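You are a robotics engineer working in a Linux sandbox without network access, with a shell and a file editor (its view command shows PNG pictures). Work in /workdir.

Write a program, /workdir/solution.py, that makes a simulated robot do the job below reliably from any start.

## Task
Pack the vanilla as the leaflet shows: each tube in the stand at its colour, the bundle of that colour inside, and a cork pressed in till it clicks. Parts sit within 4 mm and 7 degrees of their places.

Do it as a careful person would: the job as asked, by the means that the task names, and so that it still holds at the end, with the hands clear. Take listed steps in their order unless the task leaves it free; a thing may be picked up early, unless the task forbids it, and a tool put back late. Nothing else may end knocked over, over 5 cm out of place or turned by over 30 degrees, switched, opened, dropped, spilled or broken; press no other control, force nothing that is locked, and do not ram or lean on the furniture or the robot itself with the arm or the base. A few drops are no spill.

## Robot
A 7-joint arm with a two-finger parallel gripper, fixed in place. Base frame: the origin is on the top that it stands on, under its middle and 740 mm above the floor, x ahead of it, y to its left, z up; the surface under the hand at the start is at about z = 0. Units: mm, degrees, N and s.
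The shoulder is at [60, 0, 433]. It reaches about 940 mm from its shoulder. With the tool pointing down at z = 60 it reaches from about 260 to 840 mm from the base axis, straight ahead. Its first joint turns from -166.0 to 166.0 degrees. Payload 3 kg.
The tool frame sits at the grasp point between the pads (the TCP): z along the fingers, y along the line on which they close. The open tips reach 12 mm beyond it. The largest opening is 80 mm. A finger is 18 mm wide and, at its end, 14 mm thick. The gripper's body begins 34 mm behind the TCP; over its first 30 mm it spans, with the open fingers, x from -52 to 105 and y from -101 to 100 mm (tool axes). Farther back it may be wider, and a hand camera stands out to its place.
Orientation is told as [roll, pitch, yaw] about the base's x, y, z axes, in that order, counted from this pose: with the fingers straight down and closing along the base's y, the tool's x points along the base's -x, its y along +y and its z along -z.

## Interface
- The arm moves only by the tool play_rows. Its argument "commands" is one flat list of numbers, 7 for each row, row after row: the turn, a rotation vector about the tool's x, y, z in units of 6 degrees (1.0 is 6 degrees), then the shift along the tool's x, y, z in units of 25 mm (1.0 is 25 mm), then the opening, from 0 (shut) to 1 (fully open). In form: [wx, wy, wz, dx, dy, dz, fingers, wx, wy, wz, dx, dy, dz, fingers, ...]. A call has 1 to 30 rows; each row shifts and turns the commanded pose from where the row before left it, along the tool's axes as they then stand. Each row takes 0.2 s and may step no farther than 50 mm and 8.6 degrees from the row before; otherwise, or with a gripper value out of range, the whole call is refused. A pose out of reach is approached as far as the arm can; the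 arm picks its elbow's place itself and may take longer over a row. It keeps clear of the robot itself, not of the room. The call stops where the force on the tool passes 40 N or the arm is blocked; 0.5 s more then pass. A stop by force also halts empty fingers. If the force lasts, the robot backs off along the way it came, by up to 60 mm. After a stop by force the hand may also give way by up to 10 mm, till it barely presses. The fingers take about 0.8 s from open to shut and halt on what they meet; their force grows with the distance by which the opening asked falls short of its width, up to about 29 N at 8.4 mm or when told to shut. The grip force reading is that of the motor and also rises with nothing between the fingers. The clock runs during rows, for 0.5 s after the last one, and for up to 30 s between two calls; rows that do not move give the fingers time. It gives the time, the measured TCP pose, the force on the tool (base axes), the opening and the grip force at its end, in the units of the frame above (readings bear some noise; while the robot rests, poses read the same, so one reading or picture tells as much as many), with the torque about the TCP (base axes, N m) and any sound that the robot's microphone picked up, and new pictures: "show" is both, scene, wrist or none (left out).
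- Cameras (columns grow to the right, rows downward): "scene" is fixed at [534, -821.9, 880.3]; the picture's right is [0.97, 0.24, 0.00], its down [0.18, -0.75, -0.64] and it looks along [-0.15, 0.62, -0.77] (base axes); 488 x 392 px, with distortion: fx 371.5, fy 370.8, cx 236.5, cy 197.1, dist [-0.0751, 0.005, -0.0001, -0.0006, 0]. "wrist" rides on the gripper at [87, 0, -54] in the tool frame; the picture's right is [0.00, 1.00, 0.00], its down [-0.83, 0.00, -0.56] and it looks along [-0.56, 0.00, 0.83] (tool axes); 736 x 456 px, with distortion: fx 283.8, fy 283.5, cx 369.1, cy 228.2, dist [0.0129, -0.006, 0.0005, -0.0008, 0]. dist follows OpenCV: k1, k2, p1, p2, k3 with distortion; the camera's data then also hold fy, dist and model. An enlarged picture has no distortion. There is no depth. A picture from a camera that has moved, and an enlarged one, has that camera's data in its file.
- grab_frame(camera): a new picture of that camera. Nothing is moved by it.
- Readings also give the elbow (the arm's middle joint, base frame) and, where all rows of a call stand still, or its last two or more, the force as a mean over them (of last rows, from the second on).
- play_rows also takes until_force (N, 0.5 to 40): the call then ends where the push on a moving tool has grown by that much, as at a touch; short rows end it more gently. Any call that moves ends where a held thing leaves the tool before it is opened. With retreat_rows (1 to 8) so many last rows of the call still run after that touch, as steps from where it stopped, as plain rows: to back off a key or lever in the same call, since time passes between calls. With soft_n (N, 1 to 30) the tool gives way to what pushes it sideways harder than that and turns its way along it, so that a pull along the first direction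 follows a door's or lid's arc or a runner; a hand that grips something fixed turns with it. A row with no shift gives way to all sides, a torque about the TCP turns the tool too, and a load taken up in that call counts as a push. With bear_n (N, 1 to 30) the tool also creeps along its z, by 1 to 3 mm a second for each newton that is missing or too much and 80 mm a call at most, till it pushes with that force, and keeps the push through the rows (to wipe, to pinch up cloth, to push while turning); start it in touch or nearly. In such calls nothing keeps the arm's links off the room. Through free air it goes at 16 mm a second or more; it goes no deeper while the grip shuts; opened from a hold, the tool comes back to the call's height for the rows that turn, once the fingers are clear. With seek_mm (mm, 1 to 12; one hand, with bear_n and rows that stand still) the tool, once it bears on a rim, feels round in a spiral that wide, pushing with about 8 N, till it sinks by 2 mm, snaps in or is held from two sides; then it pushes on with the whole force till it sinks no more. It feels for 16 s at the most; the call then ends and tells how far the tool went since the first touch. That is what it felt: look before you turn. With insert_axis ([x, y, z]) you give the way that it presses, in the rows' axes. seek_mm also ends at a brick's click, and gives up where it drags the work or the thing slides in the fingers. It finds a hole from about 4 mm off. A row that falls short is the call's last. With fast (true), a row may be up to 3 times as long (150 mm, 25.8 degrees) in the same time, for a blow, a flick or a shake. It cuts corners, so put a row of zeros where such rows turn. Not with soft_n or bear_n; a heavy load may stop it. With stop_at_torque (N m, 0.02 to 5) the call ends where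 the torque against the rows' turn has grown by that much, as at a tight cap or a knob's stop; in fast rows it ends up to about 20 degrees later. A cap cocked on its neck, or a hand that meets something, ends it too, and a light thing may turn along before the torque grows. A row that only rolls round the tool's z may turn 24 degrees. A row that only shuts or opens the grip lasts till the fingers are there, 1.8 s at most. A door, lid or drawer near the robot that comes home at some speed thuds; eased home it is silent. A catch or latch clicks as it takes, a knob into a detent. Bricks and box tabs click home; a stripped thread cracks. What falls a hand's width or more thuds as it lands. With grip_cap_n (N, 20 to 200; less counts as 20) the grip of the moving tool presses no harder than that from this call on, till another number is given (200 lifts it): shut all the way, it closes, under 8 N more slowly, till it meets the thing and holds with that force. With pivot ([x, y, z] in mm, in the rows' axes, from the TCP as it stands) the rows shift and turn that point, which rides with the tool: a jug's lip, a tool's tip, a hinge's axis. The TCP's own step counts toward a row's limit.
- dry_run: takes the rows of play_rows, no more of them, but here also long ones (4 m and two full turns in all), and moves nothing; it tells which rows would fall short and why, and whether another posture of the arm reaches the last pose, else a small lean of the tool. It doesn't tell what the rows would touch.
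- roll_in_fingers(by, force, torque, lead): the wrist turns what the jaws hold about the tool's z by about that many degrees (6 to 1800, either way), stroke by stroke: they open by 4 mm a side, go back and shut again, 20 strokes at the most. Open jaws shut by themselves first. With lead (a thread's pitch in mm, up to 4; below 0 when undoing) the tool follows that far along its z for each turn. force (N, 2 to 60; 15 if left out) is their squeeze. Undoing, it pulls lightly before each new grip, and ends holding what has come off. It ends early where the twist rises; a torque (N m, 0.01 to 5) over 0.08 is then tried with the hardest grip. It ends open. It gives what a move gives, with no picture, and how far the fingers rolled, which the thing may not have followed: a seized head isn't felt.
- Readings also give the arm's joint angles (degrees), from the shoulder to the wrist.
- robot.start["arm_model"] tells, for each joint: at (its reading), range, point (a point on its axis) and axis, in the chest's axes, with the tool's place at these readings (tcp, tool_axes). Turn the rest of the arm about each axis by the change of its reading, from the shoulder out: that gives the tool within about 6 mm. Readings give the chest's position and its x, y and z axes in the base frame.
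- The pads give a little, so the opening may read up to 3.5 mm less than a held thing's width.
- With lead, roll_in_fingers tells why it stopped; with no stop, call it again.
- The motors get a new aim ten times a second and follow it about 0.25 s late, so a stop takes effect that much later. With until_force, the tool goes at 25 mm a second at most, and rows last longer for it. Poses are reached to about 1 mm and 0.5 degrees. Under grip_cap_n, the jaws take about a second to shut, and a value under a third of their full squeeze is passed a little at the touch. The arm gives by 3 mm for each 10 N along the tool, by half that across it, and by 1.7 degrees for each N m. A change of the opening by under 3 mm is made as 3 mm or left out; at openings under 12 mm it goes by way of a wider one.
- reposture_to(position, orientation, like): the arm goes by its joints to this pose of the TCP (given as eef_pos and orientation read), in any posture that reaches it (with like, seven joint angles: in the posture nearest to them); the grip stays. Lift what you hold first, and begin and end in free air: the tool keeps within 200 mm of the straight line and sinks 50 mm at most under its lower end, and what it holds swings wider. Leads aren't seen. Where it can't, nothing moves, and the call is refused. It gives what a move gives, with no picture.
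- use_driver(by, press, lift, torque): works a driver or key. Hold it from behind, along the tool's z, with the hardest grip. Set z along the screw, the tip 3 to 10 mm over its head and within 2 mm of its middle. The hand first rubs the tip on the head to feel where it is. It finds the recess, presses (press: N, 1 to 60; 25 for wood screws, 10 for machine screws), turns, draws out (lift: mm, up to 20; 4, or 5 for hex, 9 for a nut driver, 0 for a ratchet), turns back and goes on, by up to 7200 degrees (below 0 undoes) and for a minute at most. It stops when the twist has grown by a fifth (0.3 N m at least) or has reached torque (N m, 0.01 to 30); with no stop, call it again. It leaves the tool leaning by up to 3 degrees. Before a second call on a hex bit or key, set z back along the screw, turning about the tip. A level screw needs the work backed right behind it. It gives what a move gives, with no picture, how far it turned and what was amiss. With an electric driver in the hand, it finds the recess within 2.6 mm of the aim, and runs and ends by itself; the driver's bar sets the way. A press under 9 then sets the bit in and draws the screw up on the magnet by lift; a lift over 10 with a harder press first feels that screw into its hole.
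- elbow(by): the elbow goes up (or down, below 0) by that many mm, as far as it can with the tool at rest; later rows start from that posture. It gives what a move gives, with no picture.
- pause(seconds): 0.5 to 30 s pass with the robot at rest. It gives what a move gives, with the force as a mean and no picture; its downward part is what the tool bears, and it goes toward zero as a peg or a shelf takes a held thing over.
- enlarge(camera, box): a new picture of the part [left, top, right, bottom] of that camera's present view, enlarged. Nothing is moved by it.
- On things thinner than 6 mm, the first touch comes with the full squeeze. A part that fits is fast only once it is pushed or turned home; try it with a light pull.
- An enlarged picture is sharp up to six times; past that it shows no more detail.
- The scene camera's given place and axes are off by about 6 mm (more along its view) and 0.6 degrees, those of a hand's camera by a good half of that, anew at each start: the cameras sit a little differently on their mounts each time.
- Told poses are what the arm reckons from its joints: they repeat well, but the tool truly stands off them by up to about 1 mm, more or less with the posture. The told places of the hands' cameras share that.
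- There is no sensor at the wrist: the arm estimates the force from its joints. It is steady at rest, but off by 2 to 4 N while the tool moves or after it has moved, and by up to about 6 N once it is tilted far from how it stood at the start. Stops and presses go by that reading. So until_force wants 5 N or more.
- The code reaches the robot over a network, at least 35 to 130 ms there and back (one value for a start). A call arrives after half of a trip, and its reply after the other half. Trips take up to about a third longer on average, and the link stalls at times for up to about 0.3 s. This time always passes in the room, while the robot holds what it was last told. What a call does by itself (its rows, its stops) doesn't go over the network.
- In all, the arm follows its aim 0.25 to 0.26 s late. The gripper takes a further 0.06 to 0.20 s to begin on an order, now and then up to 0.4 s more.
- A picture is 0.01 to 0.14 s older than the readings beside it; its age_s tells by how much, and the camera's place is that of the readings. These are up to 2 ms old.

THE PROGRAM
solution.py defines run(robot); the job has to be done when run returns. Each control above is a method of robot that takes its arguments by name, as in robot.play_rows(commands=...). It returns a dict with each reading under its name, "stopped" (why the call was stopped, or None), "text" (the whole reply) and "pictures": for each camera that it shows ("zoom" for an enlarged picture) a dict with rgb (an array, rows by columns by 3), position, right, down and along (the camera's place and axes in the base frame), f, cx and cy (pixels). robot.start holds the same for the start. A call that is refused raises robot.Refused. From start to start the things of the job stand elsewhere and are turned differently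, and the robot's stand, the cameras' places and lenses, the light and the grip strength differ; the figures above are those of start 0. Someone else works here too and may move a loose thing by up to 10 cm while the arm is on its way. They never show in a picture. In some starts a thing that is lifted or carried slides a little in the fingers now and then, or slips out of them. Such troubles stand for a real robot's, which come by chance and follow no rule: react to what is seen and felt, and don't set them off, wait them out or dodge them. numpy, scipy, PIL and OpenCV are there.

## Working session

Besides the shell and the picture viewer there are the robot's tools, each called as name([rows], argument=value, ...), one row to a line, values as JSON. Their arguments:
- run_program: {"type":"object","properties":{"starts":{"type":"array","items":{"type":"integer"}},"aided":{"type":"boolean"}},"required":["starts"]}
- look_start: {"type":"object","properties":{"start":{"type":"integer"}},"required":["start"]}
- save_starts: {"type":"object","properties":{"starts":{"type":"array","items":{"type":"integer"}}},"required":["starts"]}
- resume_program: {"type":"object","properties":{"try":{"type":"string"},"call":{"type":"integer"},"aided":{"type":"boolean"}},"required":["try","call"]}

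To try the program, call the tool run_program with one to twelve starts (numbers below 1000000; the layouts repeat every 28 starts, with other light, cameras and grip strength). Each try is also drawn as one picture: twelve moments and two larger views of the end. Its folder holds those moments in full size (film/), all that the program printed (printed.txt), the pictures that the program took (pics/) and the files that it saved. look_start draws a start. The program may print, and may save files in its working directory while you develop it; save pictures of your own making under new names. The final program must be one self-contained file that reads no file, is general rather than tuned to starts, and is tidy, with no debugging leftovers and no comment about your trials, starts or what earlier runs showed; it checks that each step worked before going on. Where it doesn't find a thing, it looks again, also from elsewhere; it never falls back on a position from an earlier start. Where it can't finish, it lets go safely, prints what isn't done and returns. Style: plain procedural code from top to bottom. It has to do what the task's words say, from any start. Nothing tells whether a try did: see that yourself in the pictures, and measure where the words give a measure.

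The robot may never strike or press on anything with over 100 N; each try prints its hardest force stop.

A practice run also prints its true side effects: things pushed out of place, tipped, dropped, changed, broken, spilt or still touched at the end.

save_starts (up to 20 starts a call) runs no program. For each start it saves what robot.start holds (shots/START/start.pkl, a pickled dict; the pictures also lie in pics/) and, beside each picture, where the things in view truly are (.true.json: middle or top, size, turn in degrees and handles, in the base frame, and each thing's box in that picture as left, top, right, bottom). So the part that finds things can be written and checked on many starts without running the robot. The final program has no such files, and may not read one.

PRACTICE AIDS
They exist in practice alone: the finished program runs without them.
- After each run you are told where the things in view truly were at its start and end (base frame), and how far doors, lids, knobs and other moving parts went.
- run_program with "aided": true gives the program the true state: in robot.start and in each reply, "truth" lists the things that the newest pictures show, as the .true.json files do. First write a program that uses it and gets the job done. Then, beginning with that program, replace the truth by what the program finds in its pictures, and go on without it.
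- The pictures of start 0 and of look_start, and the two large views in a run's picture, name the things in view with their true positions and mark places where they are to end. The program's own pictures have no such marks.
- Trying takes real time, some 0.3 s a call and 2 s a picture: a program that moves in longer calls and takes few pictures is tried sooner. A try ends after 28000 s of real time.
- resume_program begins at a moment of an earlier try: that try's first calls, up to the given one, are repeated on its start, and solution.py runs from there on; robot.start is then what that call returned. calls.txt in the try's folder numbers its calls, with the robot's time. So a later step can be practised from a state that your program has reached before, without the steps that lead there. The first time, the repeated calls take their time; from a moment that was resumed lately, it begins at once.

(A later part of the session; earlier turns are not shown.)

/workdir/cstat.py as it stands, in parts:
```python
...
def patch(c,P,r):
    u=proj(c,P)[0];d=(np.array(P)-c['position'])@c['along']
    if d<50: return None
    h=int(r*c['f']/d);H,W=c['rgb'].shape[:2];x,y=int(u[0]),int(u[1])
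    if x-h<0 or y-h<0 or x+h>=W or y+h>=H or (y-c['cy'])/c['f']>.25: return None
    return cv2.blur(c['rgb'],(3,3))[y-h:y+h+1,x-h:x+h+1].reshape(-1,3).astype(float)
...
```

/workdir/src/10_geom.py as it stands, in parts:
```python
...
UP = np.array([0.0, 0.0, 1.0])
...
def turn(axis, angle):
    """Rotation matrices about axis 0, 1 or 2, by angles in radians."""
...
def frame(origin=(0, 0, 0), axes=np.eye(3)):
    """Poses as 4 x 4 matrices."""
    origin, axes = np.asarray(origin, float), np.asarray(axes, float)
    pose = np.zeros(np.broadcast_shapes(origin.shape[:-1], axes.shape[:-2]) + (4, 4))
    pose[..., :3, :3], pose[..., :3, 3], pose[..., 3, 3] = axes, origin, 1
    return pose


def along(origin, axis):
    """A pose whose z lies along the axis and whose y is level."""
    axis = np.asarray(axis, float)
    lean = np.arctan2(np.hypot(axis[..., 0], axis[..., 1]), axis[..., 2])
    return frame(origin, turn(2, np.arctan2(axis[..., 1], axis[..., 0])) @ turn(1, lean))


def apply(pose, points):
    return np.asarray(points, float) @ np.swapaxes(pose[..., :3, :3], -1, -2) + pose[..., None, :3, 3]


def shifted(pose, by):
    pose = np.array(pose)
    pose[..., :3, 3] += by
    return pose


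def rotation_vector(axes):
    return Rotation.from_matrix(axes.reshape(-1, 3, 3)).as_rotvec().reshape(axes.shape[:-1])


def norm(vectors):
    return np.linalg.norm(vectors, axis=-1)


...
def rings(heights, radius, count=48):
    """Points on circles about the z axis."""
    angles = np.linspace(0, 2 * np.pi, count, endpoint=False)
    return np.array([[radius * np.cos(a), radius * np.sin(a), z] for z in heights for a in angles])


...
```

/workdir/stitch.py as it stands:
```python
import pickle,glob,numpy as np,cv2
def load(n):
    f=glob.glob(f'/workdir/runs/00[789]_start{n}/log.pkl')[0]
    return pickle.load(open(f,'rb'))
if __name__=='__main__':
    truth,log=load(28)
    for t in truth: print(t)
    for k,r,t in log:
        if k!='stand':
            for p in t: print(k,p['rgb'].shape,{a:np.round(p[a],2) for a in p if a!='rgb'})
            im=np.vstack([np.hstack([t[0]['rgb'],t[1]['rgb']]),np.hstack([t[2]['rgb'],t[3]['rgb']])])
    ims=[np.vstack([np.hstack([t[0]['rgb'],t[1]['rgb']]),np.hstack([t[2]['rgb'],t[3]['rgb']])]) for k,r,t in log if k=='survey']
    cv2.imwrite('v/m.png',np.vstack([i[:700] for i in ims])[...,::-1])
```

View /workdir/v/m.png

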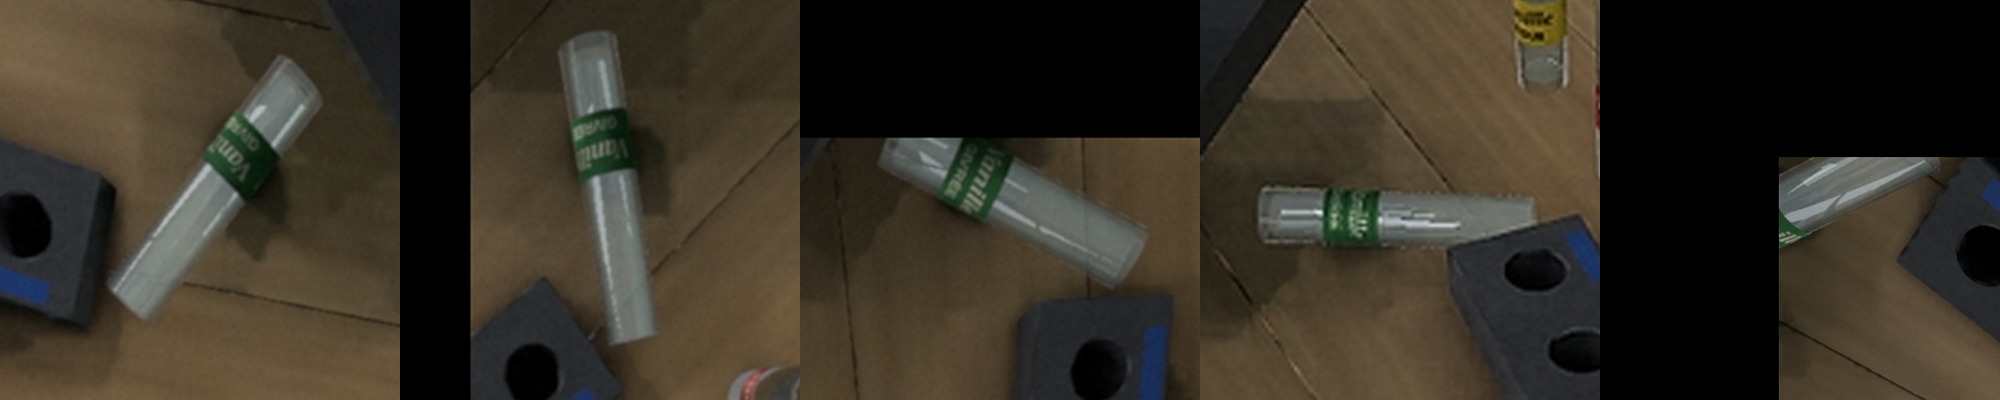

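```bash
cd /workdir && cat > src/30_sight.py <<'EOF'
COLOURS = ("red", "yellow", "green", "blue")
WOOD = np.array([0.19, -0.34, 4.4])
PALETTE = {  # log(red / green), log(blue / green) and log brightness of each kind of surface
    "red": [(1.05, -0.05, 4.0), (0.85, -0.05, 2.7)], "yellow": [(0.16, -1.2, 4.3), (0.16, -1.0, 3.3)],
    "green": [(-0.55, -0.5, 3.9), (-0.45, -0.45, 2.9)], "blue": [(-0.45, 0.55, 4.0), (-0.35, 0.5, 2.9)],
    "brown": [(0.26, -0.14, 3.8), (0.14, -0.04, 3.85), (0.42, -0.48, 3.2), (0.3, -0.2, 3.0)],
    "black": [(0.0, 0.0, 2.1)], "pale": [(0.0, -0.03, 5.3), (0.0, -0.03, 4.7), (0.03, -0.14, 4.5)],
    "orange": [(0.5, -1.2, 4.4)], "wood": [(0.19, -0.34, 4.7), (0.19, -0.36, 4.2), (0.17, -0.36, 3.7), (0.3, -0.5, 4.2)],
    "other": [(-0.02, 0.04, 3.9), (-0.02, 0.04, 3.2), (-0.26, -0.06, 4.2), (-0.26, -0.06, 3.5)]}
TINTS = list(PALETTE)
HOLES = dict(zip(COLOURS, (-99.0, -33.0, 33.0, 99.0)))
STAND_TOP, HOLE_FLOOR, TUBE_LENGTH, BUNDLE_LENGTH, CORK_HEIGHT = 34.0, 8.0, 150.0, 126.0, 27.0
LEAFLET_LEAN = turn(0, np.radians(63))
LYING = turn(1, np.pi / 2)
RESTS = {  # the ways in which a thing can rest, before it is shifted and turned on the table
    "tube": [frame(), frame([0, 0, 15], LYING)],
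    "bundle": [frame([0, 0, 22], LYING), frame([0, 0, 9], LYING), frame([0, 0, STAND_TOP + 9], LYING)],
    "cork": [frame(), frame([0, 0, CORK_HEIGHT], turn(1, np.pi)), frame([0, 0, 11], turn(1, np.radians(70)))]}


def patch(tint, corners, count=4):
    """A flat face as (tint, points along its outline, the outline's steps), counter-clockwise from the front."""
    corners = np.array(corners, float)
    steps = (np.roll(corners, -1, 0) - corners) / count
    points = corners[:, None] + (np.arange(count)[:, None] + 0.5) * steps[:, None]
    return tint, points.reshape(-1, 3), np.repeat(steps, count, 0)


def drum(tint, low, high, radius, eye, ends=True):
    """The outline of a cylinder about z as seen from the eye; without ends, that of a band round it."""
    bearing, height = np.arctan2(eye[:, 1:2], eye[:, :1]), eye[:, 2:]
    half = np.arccos(np.minimum(1, radius / (norm(eye[:, :2])[:, None] + 1e-6)))
    under = np.where(ends & (height < low), 2 * half - 2 * np.pi, 2 * half)
    over = np.where(ends & (height > high), 2 * np.pi - 2 * half, -2 * half)
    points, steps = [], []
    for start, sweep, z, rise, count in ((-half, under, low, 0, 10), (half, 0 * half, low, high - low, 5),
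                                         (half, over, high, 0, 10), (-half, 0 * half, high, low - high, 5)):
        share = (np.arange(count) + 0.5) / count
        x, y = radius * np.cos(bearing + start + sweep * share), radius * np.sin(bearing + start + sweep * share)
        points.append(np.stack([x, y, z + rise * share + 0 * x], -1))
        steps.append(np.stack([-y * sweep, x * sweep, rise + 0 * x], -1) / count)
    return tint, np.concatenate(points, 1), np.concatenate(steps, 1)


def faces(thing, eye):
    """A thing's faces in its own axes, each with a weight; the first is the one to look for."""
    if thing.kind == "stand":
        mark = np.array([[-20, -34, STAND_TOP], [20, -34, STAND_TOP], [20, -23, STAND_TOP], [-20, -23, STAND_TOP]])
        return ([(1, patch(colour, mark + [x, 0, 0])) for colour, x in HOLES.items()]
                + [(0.3, patch("black", rings([STAND_TOP - 1], 15.8, 16) + [x, 0, 0], 1)) for x in HOLES.values()])
    if thing.kind == "leaflet":
        return [(1, patch("pale", np.array([[-210, 0, 0], [210, 0, 0], [210, 297, 0], [-210, 297, 0]]) @ LEAFLET_LEAN.T, 10))]
    if thing.kind == "tube":
        return [(1, drum(thing.colour, 33, 63, 15.2, eye, False)), (0.15, drum("pale", 0, TUBE_LENGTH, 15, eye))]
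    if thing.kind == "bundle":
        return ([(1, drum(thing.colour, z - 6, z + 6, 9, eye, False)) for z in (-35, 35)]
                + [(0.3, drum("brown", -29, 29, 8, eye, False))])
    if thing.kind == "cork":
        return [(1, drum("brown", 13, CORK_HEIGHT - 1, 17, eye)), (0.7 * (eye[:, 2:] < 13), drum("wood", 1, 13, 12, eye))]
    if thing.kind == "mug":
        return [(1, drum("pale", 0, 95, 39, eye))]
    return [(1, drum("orange", 25, 45, 33, eye))]


def outline(thing, poses, eye):
    """For each pose: points on the thing's edges, the way out across each, its length as seen, and the tints inside."""
    eye = apply(np.linalg.inv(poses), [eye])[:, 0]
    parts = faces(thing, eye)
    points, steps = (np.concatenate([np.broadcast_to(face[k], (len(poses),) + face[k].shape[-2:]) for _, face in parts], 1)
                     for k in (1, 2))
    weights = np.concatenate([weight * np.ones((len(poses), face[1].shape[-2])) for weight, face in parts], 1)
    tints = np.concatenate([np.full(face[1].shape[-2], TINTS.index(face[0])) for _, face in parts])
    sight = points - eye[:, None]
    out = np.cross(sight / norm(sight)[..., None], steps) @ np.swapaxes(poses[:, :3, :3], -1, -2)
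    return apply(poses, points), out / (norm(out)[..., None] + 1e-9), weights * norm(out), tints


def colour_features(rgb):
    logs = np.log(cv2.GaussianBlur(rgb.astype(np.float32), (0, 0), 0.6) + 6)
    return logs @ np.array([[1, 0, 1 / 3], [-1, -1, 1 / 3], [0, 1, 1 / 3]], np.float32)


def colour_cast(pictures):
    """How the camera and the light shift the colours, judged by the wooden table."""
    features = np.vstack([colour_features(picture["rgb"])[::6, ::6].reshape(-1, 3) for picture in pictures])
    middle = WOOD
    for _ in range(5):
        middle = np.median(features[(np.abs(features - middle) < [0.13, 0.15, 0.6]).all(1)], 0)
    return middle - WOOD


def view_of(picture, cast, mount):
    """A picture as a pinhole view with a map of how much each pixel belongs to each tint."""
    rgb, f, centre = picture["rgb"], picture["f"], np.array([picture["cx"], picture["cy"]])
    if "dist" in picture:
        lens, plain = (np.array([[f, 0, centre[0]], [0, fy, centre[1]], [0, 0, 1]]) for fy in (picture["fy"], f))
        grid = cv2.initUndistortRectifyMap(lens, np.array(picture["dist"], float), None, plain, rgb.shape[1::-1], cv2.CV_32F)
        rgb = cv2.remap(rgb, *grid, cv2.INTER_LINEAR, borderMode=cv2.BORDER_REPLICATE)
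    features = colour_features(rgb) - cast.astype(np.float32)
    scale = np.array([0.09, 0.09, 0.3], np.float32)
    maps = np.zeros((len(TINTS),) + rgb.shape[:2], np.float32)
    for k, tint in enumerate(TINTS):
        for sample in PALETTE[tint]:
            maps[k] += (1 + (((features - np.float32(sample)) / scale) ** 2) @ np.ones(3, np.float32) / 6) ** -4
    axes = Rotation.from_matrix(np.column_stack([picture["right"], picture["down"], picture["along"]])).as_matrix()
    return SimpleNamespace(pose=frame(picture["position"], axes) @ mount, f=f, centre=centre, maps=maps / maps.sum(0),
                           features=features)


def pixels(view, points):
    seen = (points - view.pose[:3, 3]) @ view.pose[:3, :3]
    return view.f * seen[..., :2] / np.maximum(seen[..., 2:], 1e-3) + view.centre


def grain(view, points):
    """The size of a pixel at these points."""
    return np.maximum((points - view.pose[:3, 3]) @ view.pose[:3, 2], 1) / view.f


def shares(view, tints, points):
    """How much the picture shows these tints at these points; NaN where they are out of sight."""
    u, v = np.moveaxis(pixels(view, points), -1, 0)
    return ndimage.map_coordinates(view.maps, [np.broadcast_to(tints, u.shape), v, u], order=1, cval=np.nan)


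def paint(image, view, points, value):
    """Fills the part of the image that the hull of these points covers."""
    if (grain(view, points) > 10 / view.f).all():
        cv2.fillConvexPoly(image, cv2.convexHull(np.clip(pixels(view, points), -9000, 9000).astype(np.int32)), value)


def match(thing, poses, view, gap=0.8):
    """For each pose: the mean contrast across the thing's edges, and the length of edge that is in sight."""
    points, out, lengths, tints = outline(thing, poses, view.pose[:3, 3])
    out = out * np.maximum(gap, 1.6 * grain(view, points))[..., None]
    contrast = shares(view, tints, points - out) - shares(view, tints, points + out)
    seen = (lengths * np.isfinite(contrast)).sum(1)
    return np.nansum(lengths * contrast, 1) / (seen + 1e-6), seen


def edge_points(thing, pose, view, reach):
    """Model points, with the planes through the camera in which the picture shows their edges, and weights."""
    points, out, lengths, tints = outline(thing, pose[None], view.pose[:3, 3])
    points, out, lengths = points[0], out[0], lengths[0]
    pitch = np.maximum(0.5 * grain(view, points), reach / 16)[:, None]
    offsets = np.arange(-22, 23) * pitch
    profile = shares(view, tints[:, None], points[:, None] + offsets[..., None] * out[:, None])
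    drop = np.nan_to_num(-ndimage.gaussian_filter1d(profile, 1.6, axis=1, order=1, truncate=3) * 4)
    peak = (drop * np.exp(-0.5 * (offsets / np.maximum(reach, 3 * pitch)) ** 2)).argmax(1)[:, None]
    around = np.maximum(drop, 0) ** 2 * (np.abs(np.arange(45) - peak) <= 3) + 1e-12
    found = points + out * ((around * offsets).sum(1) / around.sum(1))[:, None]
    strength = np.take_along_axis(drop, peak, 1)[:, 0]
    rays = found - view.pose[:3, 3]
    normals = out - rays * ((out * rays).sum(1) / norm(rays) ** 2)[:, None]
    weights = np.sqrt(lengths / 20) * np.clip(3 * strength - 0.4, 0, 1) / (0.25 + 0.3 * grain(view, points))
    return apply(np.linalg.inv(pose), points), normals @ view.pose[:3, :3], weights


def nudge(values):
    """A small change of pose from three shifts and a rotation vector."""
    return frame(values[:3], Rotation.from_rotvec(values[3:]).as_matrix())


def fit(thing, views, base, play, reach=5.0, mount_play=np.zeros(6)):
    """The pose that fits the thing's edges to the views, and the matching change to the camera's mount.

    The thing may shift and turn in the axes of base by about as much as play allows."""
    play = np.concatenate([play, mount_play])
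    free, inner = np.flatnonzero(play), np.linalg.inv(base) @ thing.pose

    def unpack(values):
        change = np.zeros(12)
        change[free] = values * play[free]
        return base @ nudge(change[:6]) @ inner, nudge(change[6:])

    def misfit(values, edges):
        pose, mount = unpack(values)
        misses = [(apply(np.linalg.inv(view.pose @ mount) @ pose, points) * normals).sum(1) * weights
                  for view, (points, normals, weights) in zip(views, edges)]
        misses = np.concatenate(misses)
        return np.concatenate([misses / (1 + (misses / 0.3 / width) ** 2) ** 0.35, values])

    values = np.zeros(len(free))
    for width in (reach, reach, reach / 2, reach / 4, reach / 4):
        pose, mount = unpack(values)
        moved = [SimpleNamespace(**{**vars(view), "pose": view.pose @ mount}) for view in views]
        edges = [edge_points(thing, pose, view, width) for view in moved]
        values = optimize.least_squares(misfit, values, args=(edges,), method="lm", xtol=1e-4, ftol=1e-4, max_nfev=150).x
    return unpack(values)


def upright(pose):
    return abs(pose[2, 2]) > 0.97


def key_point(thing):
    return faces(thing, np.array([[0.0, 0.0, 500.0]]))[0][1][1].reshape(-1, 3).mean(0) * (
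        1 if thing.kind in ("stand", "leaflet") else UP)


def settle(thing, views, loose=False):
    """Fits a thing that rests on the table; a loose fit lets one that lies also lean or lie higher."""
    base = frame(apply(thing.pose, [key_point(thing)])[0], along([0, 0, 0], thing.pose[:3, 2])[:3, :3])
    if upright(thing.pose):
        base[:3, :3], play = np.eye(3), [20, 20, 0, 0, 0, 0.3 * (thing.kind in ("stand", "leaflet"))]
    else:
        base[:3, :3] = turn(2, np.arctan2(base[1, 2], base[0, 2]))
        play = [20, 20, 10 * loose, 0, 0.15 * loose, 0.3]
    return fit(thing, views, base, play, 20.0 if thing.kind == "leaflet" else 5.0)[0]


def sightings(thing, view, hidden, possible):
    """Poses at which the view shows such a thing, as (evidence, contrast, pose), from the blobs of its tint."""
    size = {"leaflet": 10.0, "mug": 2.0, "orange": 2.0}.get(thing.kind, 1.0)
    key, eye = key_point(thing), view.pose[:3, 3]
    tint = TINTS.index(faces(thing, np.ones((1, 3)))[0][1][0])
    mask = cv2.morphologyEx(np.uint8(view.maps[tint] > 0.5), cv2.MORPH_CLOSE, np.ones((3, 3)))
    for other in hidden:
        points, out, _, tints = outline(other, other.pose[None], eye)
        if tint in tints and other.kind != "leaflet":
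            paint(mask, view, (points + 3 * out)[0, tints == tint], 0)
    _, _, stats, middles = cv2.connectedComponentsWithStats(mask)
    grid = np.array([[x, y, 0] for x in range(-2, 3) for y in range(-2, 3)]) * 4.0 * size
    found = []
    for area, middle in zip(stats[1:, cv2.CC_STAT_AREA], middles[1:]):
        ray = view.pose[:3, :3] @ [*(middle - view.centre) / view.f, 1]
        for rest in RESTS.get(thing.kind, [frame()]):
            spot = eye + ray * (apply(rest, [key])[0, 2] - eye[2]) / min(ray[2], -1e-3)
            if not 45 * size ** 2 < area * grain(view, spot) ** 2 < 2200 * size ** 2 or not possible(spot):
                continue
            round_one = upright(rest) and thing.kind not in ("stand", "leaflet")
            poses = frame(axes=turn(2, np.linspace(0, 2 * np.pi, 1 if round_one else 90, endpoint=False))) @ rest
            poses = shifted(poses, spot - apply(poses, [key])[:, 0])
            for _ in range(2):
                contrast, seen = match(thing, poses, view, 3.5 * size)
                best = poses[np.argsort(-(contrast - 0.1) * seen)[:6]]
                poses = shifted(np.repeat(best, len(grid), 0), np.tile(grid, (len(best), 1)))
            if contrast.max() < 0.3:
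                continue
            pose = settle(SimpleNamespace(**{**vars(thing), "pose": best[0]}), [view])
            contrast, seen = (value[0] for value in match(thing, pose[None], view, 0.8 * size))
            found.append(((contrast - 0.3) * seen, contrast, pose))
    return sorted(found, key=lambda sighting: -sighting[0])


def stitched(tiles):
    """One picture from four enlarged quarters of the same view."""
    f = tiles[0]["f"]
    corner = np.array([tiles[0]["cx"], tiles[0]["cy"]])
    maps = [np.array([[f / t["f"], 0, corner[0] - t["cx"] * f / t["f"]], [0, f / t["f"], corner[1] - t["cy"] * f / t["f"]]]) for t in tiles]
    size = (maps[3] @ [*tiles[3]["rgb"].shape[1::-1], 1]).astype(int) - 3
    rgb = np.zeros((size[1], size[0], 3), np.uint8)
    for tile, matrix in zip(tiles, maps):
        cv2.warpAffine(tile["rgb"], matrix, size, rgb, cv2.INTER_LINEAR, cv2.BORDER_TRANSPARENT)
    return {**tiles[3], "rgb": rgb, "f": f, "cx": corner[0], "cy": corner[1]}
EOF
cat > lib.py <<'EOF'
import glob,pickle,time,sys
for _f in sorted(glob.glob('/workdir/src/*.py')): exec(compile(open(_f).read(),_f,'exec'))
from stitch import load
N=sorted(int(f.split('start')[1]) for f in glob.glob('/workdir/runs/00[78]_start*'))
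SHOW=np.array([[255,0,0],[255,255,0],[0,200,0],[0,0,255],[140,0,140],[0,0,0],[255,255,255],[255,140,0],[170,130,80],[90,110,120]],np.float32)
def tint_image(v): return np.einsum('kij,kc->ijc',v.maps,SHOW).clip(0,255).astype(np.uint8)
def Thing(kind,colour=None,pose=None): return SimpleNamespace(kind=kind,colour=colour,pose=pose)
EOF
cat > t.py <<'EOF'
from lib import *
truth,log=load(28)
P=[stitched(t) for k,r,t in log if k=='survey'];cast=colour_cast(P);print(cast)
t0=time.time();v=view_of(P[1],cast,np.eye(4));print(time.time()-t0)
L=pickle.load(open('runs/010_start0/log.pkl','rb'));c0=colour_cast([c for n,r,c in L]);print(c0)
W=[tint_image(view_of(L[i][2],c0,np.eye(4))) for i in (1,2,5,7)]
A=tint_image(v)[:700];A=np.pad(A,((0,0),(0,1472-A.shape[1]),(0,0)))
cv2.imwrite('v/m.png',np.vstack([A,np.hstack(W[:2]),np.hstack(W[2:])])[...,::-1])
EOF
python3 t.py
```

```text
[-0.01224035  0.00614997  0.128615  ]
1.4851722717285156
[-0.07428926  0.07219633  0.03660498]
```

View /workdir/v/m.png

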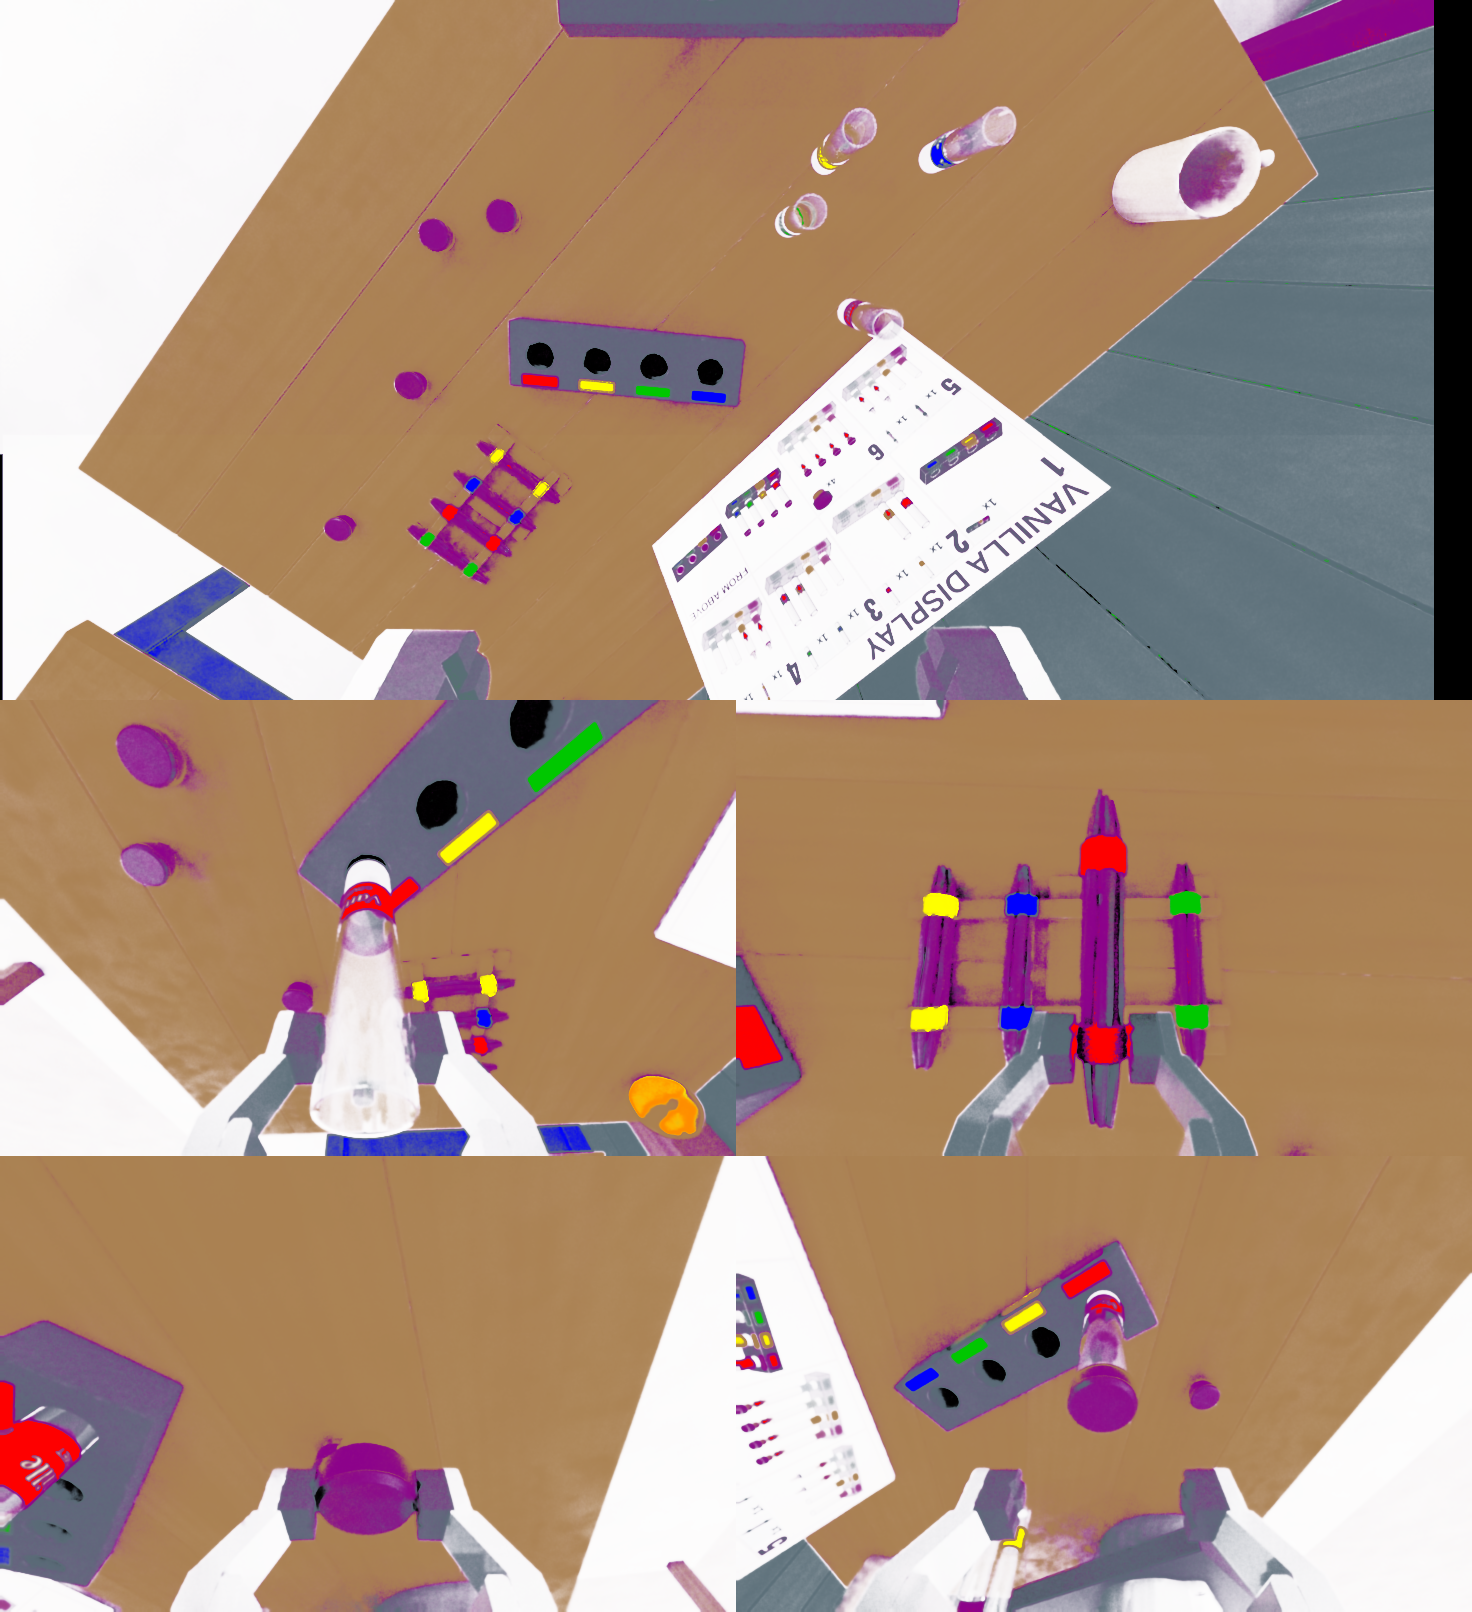

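```bash
cd /workdir && cat > t.py <<'EOF'
from lib import *
def one(n):
    truth,log=load(n);out=f'{n} '
    P=[stitched(t) for k,r,t in log if k=='survey'];cast=colour_cast(P);V=[view_of(p,cast,np.eye(4)) for p in P]
    T={t['name']:t for t in truth}
    t0=time.time()
    ok=lambda p: norm(p[:2])<1200
    res={}
    for kind,name in (('leaflet','vanilla leaflet'),('stand','vanilla stand')):
        s=sorted([x for v in V for x in sightings(Thing(kind),v,[],ok)],key=lambda x:-x[0]);t=T[name]
        true=frame([*t['centre'][:2],0],turn(2,np.radians(t['yaw'])))@frame([0,-96.5*(kind=='leaflet'),0])
        d=lambda p:(np.round((np.linalg.inv(true)@p)[:2,3],1),np.round(np.degrees(rotation_vector(true[:3,:3].T@p[:3,:3]))[2],1))
        bad=[x for x in s if norm(d(x[2])[0])>30 or abs(d(x[2])[1])>5]
        out+=f"{kind} {s[0][0]:.0f} {s[0][1]:.2f} {d(s[0][2])[0]} {d(s[0][2])[1]} bad {bad[0][0] if bad else 0:.0f} | " if s else f'{kind} NONE'
        res[kind]=s[0][2]
    out+=f'{time.time()-t0:.1f}s '
    C=[view_of(c,cast,np.eye(4)) for k,r,c in log if k=='stand'];t0=time.time()
    st=Thing('stand',None,res['stand']);st.pose=settle(st,C[-1:])
    pose,mount=fit(st,C,st.pose,[20,20,0,0,0,.3],8,np.array([3,3,3,.007,.007,.007]))
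    out+=f"cal {len(C)} {d(pose)[0]} {d(pose)[1]} mount {np.round(mount[:3,3],1)} {np.round(np.degrees(rotation_vector(mount[:3,:3])),2)} {time.time()-t0:.1f}s"
    st.pose=pose;res['stand']=pose
    for v in C: v.pose=v.pose@mount
    out+=' '+str([round(float(match(st,pose[None],v)[0][0]),2) for v in C])+' '+str(np.round([norm(settle(st,[v])[:3,3]-pose[:3,3]) for v in C],1))
    pickle.dump((cast,mount,res),open(f'/tmp/cal{n}.pkl','wb'))
    return out
from multiprocessing import Pool
with Pool(2) as p:
    for o in p.imap(one,N): print(o)
EOF
export OMP_NUM_THREADS=1 OPENBLAS_NUM_THREADS=1; time python3 t.py
```

```text
28 leaflet 371 0.86 [-0.8 -3.1] 0.1 bad 28 | stand 332 0.94 [-9.1 -2.9] 0.4 bad 15 | 0.7s cal 3 [-1.  -0.4] 0.1 mount [ 2.8 -2.   2.5] [-0.04  0.33  0.09] 0.1s [0.87, 0.86, 0.86] [0. 0. 0.]
29 leaflet 276 0.54 [-8.3  4.4] 0.1 bad 73 | stand 337 0.94 [ 3.8 -0.6] -0.1 bad 4 | 0.9s cal 3 [-0.7  0.1] -0.2 mount [-2.4 -5.  -1.9] [-0.04 -0.12 -0.03] 0.1s [0.82, 0.86, 0.88] [0.1 0.1 0.2]multiprocessing.pool.RemoteTraceback: 
"""
Traceback (most recent call last):
  File "/workdir/t.py", line 10, in one
    s=sorted([x for v in V for x in sightings(Thing(kind),v,[],ok)],key=lambda x:-x[0]);t=T[name]
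                                                                                          ~^^^^^^
KeyError: 'vanilla leaflet'
"""

The above exception was the direct cause of the following exception:

Traceback (most recent call last):
  File "/workdir/t.py", line 28, in <module>
    for o in p.imap(one,N): print(o)
             ~~~~~~^^^^^^^
KeyError: 'vanilla leaflet'

real	0m7.934s
user	0m13.506s
sys	0m1.075s
```

```bash
cd /workdir && cat >> lib.py <<'EOF'
def layout(n):
    import os
    if not os.path.exists('/tmp/layouts.pkl'):
        import json
        A={k:{} for k in range(28)}
        def add(k,L):
            for t in L: A[k].setdefault((t['name'],tuple(t['centre'])),t)
        for k in range(28):
            for f in glob.glob(f'/workdir/shots/{k}/**/*.true.json',recursive=True):
                j=json.load(open(f));add(k,j if isinstance(j,list) else j.get('things',j.get('truth')))
        for m in N: add(m%28,load(m)[0])
        pickle.dump({k:list(v.values()) for k,v in A.items()},open('/tmp/layouts.pkl','wb'))
    return pickle.load(open('/tmp/layouts.pkl','rb'))[n%28]
EOF
python3 -c "
from lib import *
from collections import Counter
for k in range(28):
    c=Counter(t['name'].split()[-1] for t in layout(k));print(k,''.join(f'{a[:3]}{b} ' for a,b in sorted(c.items())))
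"; sed -i "s/truth,log=load(n);out/log=load(n)[1];truth=layout(n);out/" t.py; export OMP_NUM_THREADS=1 OPENBLAS_NUM_THREADS=1; time python3 t.py 2>&1 | tail -24
```

```text
0 bun4 lea1 mug1 sta1 sto4 tub4 
1 bun4 lea1 res1 sta1 sto4 tub4 
2 bun4 ora1 res1 sta1 sto4 tub4 
3 bun4 lea1 res1 sta1 sto4 tub4 
4 bun4 res1 sta1 sto4 tub6 
5 bun4 lea1 res1 sta1 sto4 tub4 
6 bun5 lea1 res1 sta1 sto4 tub4 
7 bun4 lea1 mug1 res1 sta1 sto4 tub4 
8 bun4 lea1 res1 sta1 sto4 tub4 
9 bun4 lea1 res1 sta1 sto4 tub4 
10 bun4 lea1 mug1 sta1 sto4 tub5 
11 bun5 lea1 res1 sta1 sto4 tub5 
12 bun4 lea1 res1 sta1 sto4 tub4 
13 bun5 lea1 res1 sta1 sto5 tub5 
14 bun4 lea1 sta1 sto4 tub4 
15 bun5 lea1 res1 sta1 sto5 tub6 
16 bun5 lea1 res1 sta1 sto6 tub4 
17 bun4 res1 sta1 sto4 tub4 
18 bun4 lea1 ora1 res1 sta1 sto4 tub4 
19 bun5 res1 sta1 sto4 tub4 
20 bun4 sta1 sto4 tub4 
21 bun4 lea1 res1 sta1 sto4 tub4 
22 bun4 lea1 res1 sta1 sto4 tub4 
23 bun4 lea1 sta1 sto4 tub4 
24 bun4 lea2 res1 sta1 sto4 tub4 
25 bun7 lea1 ora1 res2 sta1 sto7 tub5 
26 bun4 sta1 sto4 tub4 
27 bun4 sta1 sto4 tub4 
28 leaflet 371 0.86 [-0.8 -3.1] 0.1 bad 28 | stand 332 0.94 [-9.1 -2.9] 0.4 bad 15 | 1.5s cal 3 [-1.  -0.4] 0.1 mount [ 2.8 -2.   2.5] [-0.04  0.33  0.09] 0.1s [0.87, 0.86, 0.86] [0. 0. 0.]
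29 leaflet 276 0.54 [-8.3  4.4] 0.1 bad 73 | stand 337 0.94 [ 3.8 -0.6] -0.1 bad 4 | 1.5s cal 3 [-0.7  0.1] -0.2 mount [-2.4 -5.  -1.9] [-0.04 -0.12 -0.03] 0.2s [0.82, 0.86, 0.88] [0.1 0.1 0.2]
multiprocessing.pool.RemoteTraceback: 
"""
Traceback (most recent call last):
  File "/workdir/t.py", line 10, in one
    s=sorted([x for v in V for x in sightings(Thing(kind),v,[],ok)],key=lambda x:-x[0]);t=T[name]
                                                                                          ~^^^^^^
KeyError: 'vanilla leaflet'
"""

The above exception was the direct cause of the following exception:

Traceback (most recent call last):
  File "/workdir/t.py", line 28, in <module>
    for o in p.imap(one,N): print(o)
             ~~~~~~^^^^^^^
KeyError: 'vanilla leaflet'
real	0m13.423s
user	0m22.439s
sys	0m1.717s
```

```bash
cd /workdir && python3 -c "
from lib import *
for k in (4,6,15,16,24,25):
    L=layout(k)
    for i,a in enumerate(L):
        for b in L[:i]:
            d=norm(np.subtract(a['centre'],b['centre']))
            if a['name']==b['name'] and ('cork' not in a['name'] or d<20): print(k,a['name'],np.subtract(a['centre'],b['centre']),end='; ')
"
python3 - <<'EOF'
s=open('/workdir/t.py').read()
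s=s.replace("t=T[name]\n","t=T.get(name)\n        if t is None: res[kind]=s[0][2];out+=f'{kind} {s[0][0]:.0f} {s[0][1]:.2f} ? | ';continue\n")
open('/workdir/t.py','w').write(s)
EOF
export OMP_NUM_THREADS=1 OPENBLAS_NUM_THREADS=1; time python3 t.py 2>&1 | tail -24
```

```text
4 red label tube [1. 0. 0.]; 4 green label tube [1. 0. 0.]; 6 blue tied vanilla bundle [0. 1. 0.]; 15 red tied vanilla bundle [ 0. -1.  0.]; 15 green label tube [ 0. -1.  0.]; 15 blue label tube [ 0. -1.  0.]; 15 cork stopper [ 0. -1.  0.]; 16 yellow tied vanilla bundle [ 0. -1.  0.]; 16 cork stopper [ 0. -1.  0.]; 16 cork stopper [-1.  0.  0.]; 24 vanilla leaflet [0. 1. 0.]; 25 red tied vanilla bundle [ 0. -1.  0.]; 25 yellow tied vanilla bundle [ 0. -1.  0.]; 25 blue label tube [1. 0. 0.]; 25 blue tied vanilla bundle [ 0. -1.  0.]; 25 cork stopper [1. 0. 0.]; 25 cork stopper [1. 0. 0.]; 25 cork stopper [1. 0. 0.]; 25 drying rest [ 0. -1.  0.]; 28 leaflet 371 0.86 [-0.8 -3.1] 0.1 bad 28 | stand 332 0.94 [-9.1 -2.9] 0.4 bad 15 | 1.4s cal 3 [-1.  -0.4] 0.1 mount [ 2.8 -2.   2.5] [-0.04  0.33  0.09] 0.2s [0.87, 0.86, 0.86] [0. 0. 0.]
29 leaflet 276 0.54 [-8.3  4.4] 0.1 bad 73 | stand 337 0.94 [ 3.8 -0.6] -0.1 bad 4 | 1.5s cal 3 [-0.7  0.1] -0.2 mount [-2.4 -5.  -1.9] [-0.04 -0.12 -0.03] 0.2s [0.82, 0.86, 0.88] [0.1 0.1 0.2]
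30 leaflet 363 0.71 ? | stand 282 0.88 [-1.9 -4.4] -0.2 bad 0 | 1.2s cal 3 [-0.9 -0.8] -0.2 mount [-0.7  0.4 -3.9] [-0.01  0.07  0.06] 0.1s [0.86, 0.91, 0.87] [0.  0.1 0.1]
31 leaflet 434 0.95 [-5.4  1.1] 0.2 bad 176 | stand 307 0.90 [-1.9  1.8] 0.6 bad -6 | 0.5s cal 3 [1.  0.3] 0.6 mount [-1.5  1.4  2.5] [-0.02 -0.    0.13] 0.2s [0.86, 0.86, 0.87] [0.1 0.1 0.1]
32 leaflet 430 0.94 ? | stand 320 0.92 [ 2.3 -1.3] 0.3 bad -13 | 0.9s cal 3 [ 0.2 -0.7] 0.2 mount [-2.7  1.6 -3.5] [ 0.09 -0.09  0.05] 0.2s [0.89, 0.86, 0.86] [0.2 0.  0.2]
33 leaflet 405 0.95 [2.2 7.8] -0.3 bad 156 | stand 323 0.92 [ 5.2 -0.1] 0.2 bad -0 | 1.3s cal 3 [0.5 1.3] 0.2 mount [-4.2 -1.7 -0.7] [-0.35 -0.02 -0.09] 0.2s [0.91, 0.87, 0.85] [0.1 0.1 0.1]
34 leaflet 544 0.95 [-1.  -3.1] 0.5 bad 187 | stand 310 0.90 [ 2.4 -1.3] 0.2 bad -0 | 0.9s cal 3 [0.9 0. ] 0.6 mount [-3.8  1.4 -0.5] [0.11 0.44 0.07] 0.1s [0.88, 0.87, 0.87] [0.2 0.1 0.2]
35 leaflet 420 0.91 [3.2 1.1] -0.2 bad 185 | stand 321 0.92 [ 2.4 -2.7] 0.1 bad 0 | 0.9s cal 3 [-0.6 -0.1] 0.3 mount [-1.9 -2.9 -3.8] [ 0.06 -0.05 -0.06] 0.2s [0.87, 0.86, 0.87] [0.1 0.  0.1]
36 leaflet 30 0.36 [-168.2  154.1] -120.5 bad 30 | stand 305 0.91 [-1.4  4.9] -0.8 bad 0 | 0.9s cal 3 [-0.3 -1.3] -0.6 mount [-2.3  0.4 -5.8] [0.42 0.29 0.02] 0.2s [0.88, 0.87, 0.86] [0.2 0.1 0.2]
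37 leaflet 522 0.74 [-6.8 -4. ] -0.1 bad 162 | stand 325 0.92 [-2.6 -1.5] 0.4 bad 4 | 1.3s cal 3 [ 0.6 -0.1] 0.5 mount [ 0.1  1.5 -0.4] [-0.08 -0.05 -0.06] 0.2s [0.87, 0.86, 0.84] [0. 0. 0.]
38 leaflet 397 0.92 [-5.   0.3] -0.0 bad 152 | stand 304 0.88 [-2.  -2.4] -0.2 bad 6 | 1.0s cal 3 [-0.6 -0.1] -0.0 mount [ 1.4  0.8 -5.4] [-0.31 -0.02 -0.14] 0.1s [0.85, 0.85, 0.87] [0.1 0.  0. ]
39 leaflet 380 0.61 [0.7 0.1] -0.5 bad 160 | stand 301 0.91 [-5.   1.7] 0.0 bad -9 | 1.7s cal 3 [ 0.8 -1.1] -0.1 mount [ 1.1 -1.9 -6. ] [-0.03 -0.2  -0.13] 0.3s [0.86, 0.9, 0.88] [0.  0.  0.1]
41 leaflet 482 0.90 [-9.9 -2.7] -0.2 bad 167 | stand 292 0.86 [10.5  1.2] 0.1 bad 3 | 0.6s cal 3 [ 0.5 -0.2] 0.3 mount [-1.2  5.7 -3.4] [-0.46  0.09  0.01] 0.1s [0.89, 0.86, 0.84] [0.  0.1 0.1]
42 leaflet 301 0.56 [-7.2 -6.3] -0.3 bad 80 | stand 307 0.89 [-3.9  3.2] -0.3 bad 14 | 1.1s cal 3 [-1.3 -0.5] -0.3 mount [-0.4  0.5 -2.4] [-0.32  0.07 -0.05] 0.1s [0.84, 0.86, 0.87] [0.1 0.1 0.1]
43 leaflet 464 0.66 [1.8 6.9] 0.3 bad 293 | stand 287 0.88 [3.2 4.3] 0.7 bad 0 | 1.5s cal 3 [1.3 0.8] 0.5 mount [-1.7 -0.6  0.4] [0.14 0.59 0.2 ] 0.1s [0.86, 0.88, 0.85] [0.1 0.1 0.1]
44 leaflet 434 0.65 [-12.5   0. ] 0.7 bad 76 | stand 301 0.88 [ 5.  -0.1] -0.1 bad 0 | 0.8s cal 3 [0.7 1.3] -0.1 mount [-4.   0.6 -3.1] [-0.1  -0.11  0.07] 0.1s [0.9, 0.86, 0.86] [0. 0. 0.]
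46 leaflet 359 0.59 [ 0.3 -4. ] 0.1 bad 181 | stand 336 0.94 [-2.2 -2.1] 0.4 bad 4 | 1.2s cal 3 [ 0.3 -0.7] 0.6 mount [-2.6  1.5 -0.1] [-0.02  0.18  0.02] 0.1s [0.86, 0.9, 0.88] [0.1 0.1 0.1]
47 leaflet 550 0.94 ? | stand 309 0.90 [ 1.9 -1.4] 0.6 bad 9 | 1.0s cal 3 [1.  1.7] 0.2 mount [ 0.6  0.8 -2.5] [-0.07  0.04  0.16] 0.1s [0.86, 0.89, 0.89] [0.1 0.1 0.1]
50 leaflet 573 0.90 [4.7 1.1] 0.6 bad 241 | stand 307 0.89 [-5.1 -4.4] 0.6 bad -11 | 1.3s cal 3 [ 0.8 -0.5] 0.6 mount [-3.1  0.7 -3.1] [-0.25  0.04  0.12] 0.2s [0.86, 0.86, 0.88] [0.1 0.1 0.1]
51 leaflet 482 0.70 [-2.8  3.6] 0.5 bad 11 | stand 329 0.93 [4.8 0.9] -0.2 bad -5 | 1.5s cal 3 [0.  0.5] -0.3 mount [-2.2 -2.5 -0.6] [0.18 0.03 0.02] 0.1s [0.77, 0.86, 0.87] [0.1 0.1 0.1]
52 leaflet 587 0.74 [ 0.1 -4.4] 0.5 bad 115 | stand 320 0.94 [-1.6  3.4] 0.4 bad -4 | 1.4s cal 3 [-0.9 -0.6] 0.1 mount [-2.9 -0.1 -3. ] [-0.05 -0.13  0.11] 0.1s [0.86, 0.92, 0.88] [0.1 0.  0. ]
53 leaflet 374 0.75 [1374.   -62.7] -1.8 bad 374 | stand 285 0.87 [-3.   4.1] 0.0 bad 0 | 1.2s cal 3 [ 0. -1.] 0.0 mount [ 0.4 -0.9 -5.6] [0.36 0.1  0.07] 0.2s [0.86, 0.9, 0.86] [0.  0.1 0.1]
real	1m6.846s
user	2m0.817s
sys	0m5.988s
```

```bash
cd /workdir && cat > t.py <<'EOF'
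from lib import *
rows=[]
for n in (36,53):
    log=load(n)[1]
    rows.append(np.hstack([cv2.resize(stitched(t)['rgb'],(640,396),interpolation=cv2.INTER_AREA) for k,r,t in log if k=='survey']))
cv2.imwrite('v/m.png',np.vstack(rows)[...,::-1])
D=[]
for n in N:
    cast,mount,res=pickle.load(open(f'/tmp/cal{n}.pkl','rb'));C=[view_of(c,cast,np.eye(4)) for k,r,c in load(n)[1] if k=='stand']
    st=Thing('stand',None,res['stand'])
    E=[edge_points(st,st.pose,SimpleNamespace(**{**vars(v),'pose':v.pose@mount}),1.5) for v in C]
    D.append((st.pose,[v.pose for v in C],E))
def model(P,g):
    P=P.copy();c=np.array(list(HOLES.values()))[np.abs(P[:,:1]-list(HOLES.values())).argmin(1)];mark=P[:,2]>33.5
    P[:,0]=c*(1+g[0]/100)+(P[:,0]-c)*(1+np.where(mark,g[1],g[2])/20)
    P[:,1]=np.where(mark,-28.5+g[3]+(P[:,1]+28.5)*(1+g[4]/5.5),P[:,1]*(1+g[2]/20));P[:,2]+=np.where(mark,0,g[5]);return P
def res(x):
    out=[]
    for i,(pose,V,E) in enumerate(D):
        y=x[6+9*i:15+9*i];T=pose@nudge(np.r_[y[:2],0,0,0,y[2]/100]);M=nudge(y[3:]*[3,3,3,.007,.007,.007])
        for v,(P,Nn,w) in zip(V,E): out.append((apply(np.linalg.inv(v@M)@T,model(P,x[:6]))*Nn).sum(1)*w)
        out.append(y[3:]*.02)
    return np.concatenate(out)
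r=optimize.least_squares(res,np.zeros(6+9*len(D)),loss='soft_l1',f_scale=.3,max_nfev=15);print(r.x[:6].round(2));y=r.x[6:].reshape(-1,9);print((y[:,3:].mean(0)*[3,3,3,.4,.4,.4]).round(2),(y[:,3:].std(0)*[3,3,3,.4,.4,.4]).round(2))
EOF
time python3 t.py
```

```text
[-1.6  -0.38 -0.78  0.42 -0.11 -0.99]
[-2.01 -0.89  2.77 -0.06  0.2  -0.08] [2.36 2.26 2.44 0.22 0.32 0.55]
real	0m42.274s
user	0m44.889s
sys	0m0.605s
```

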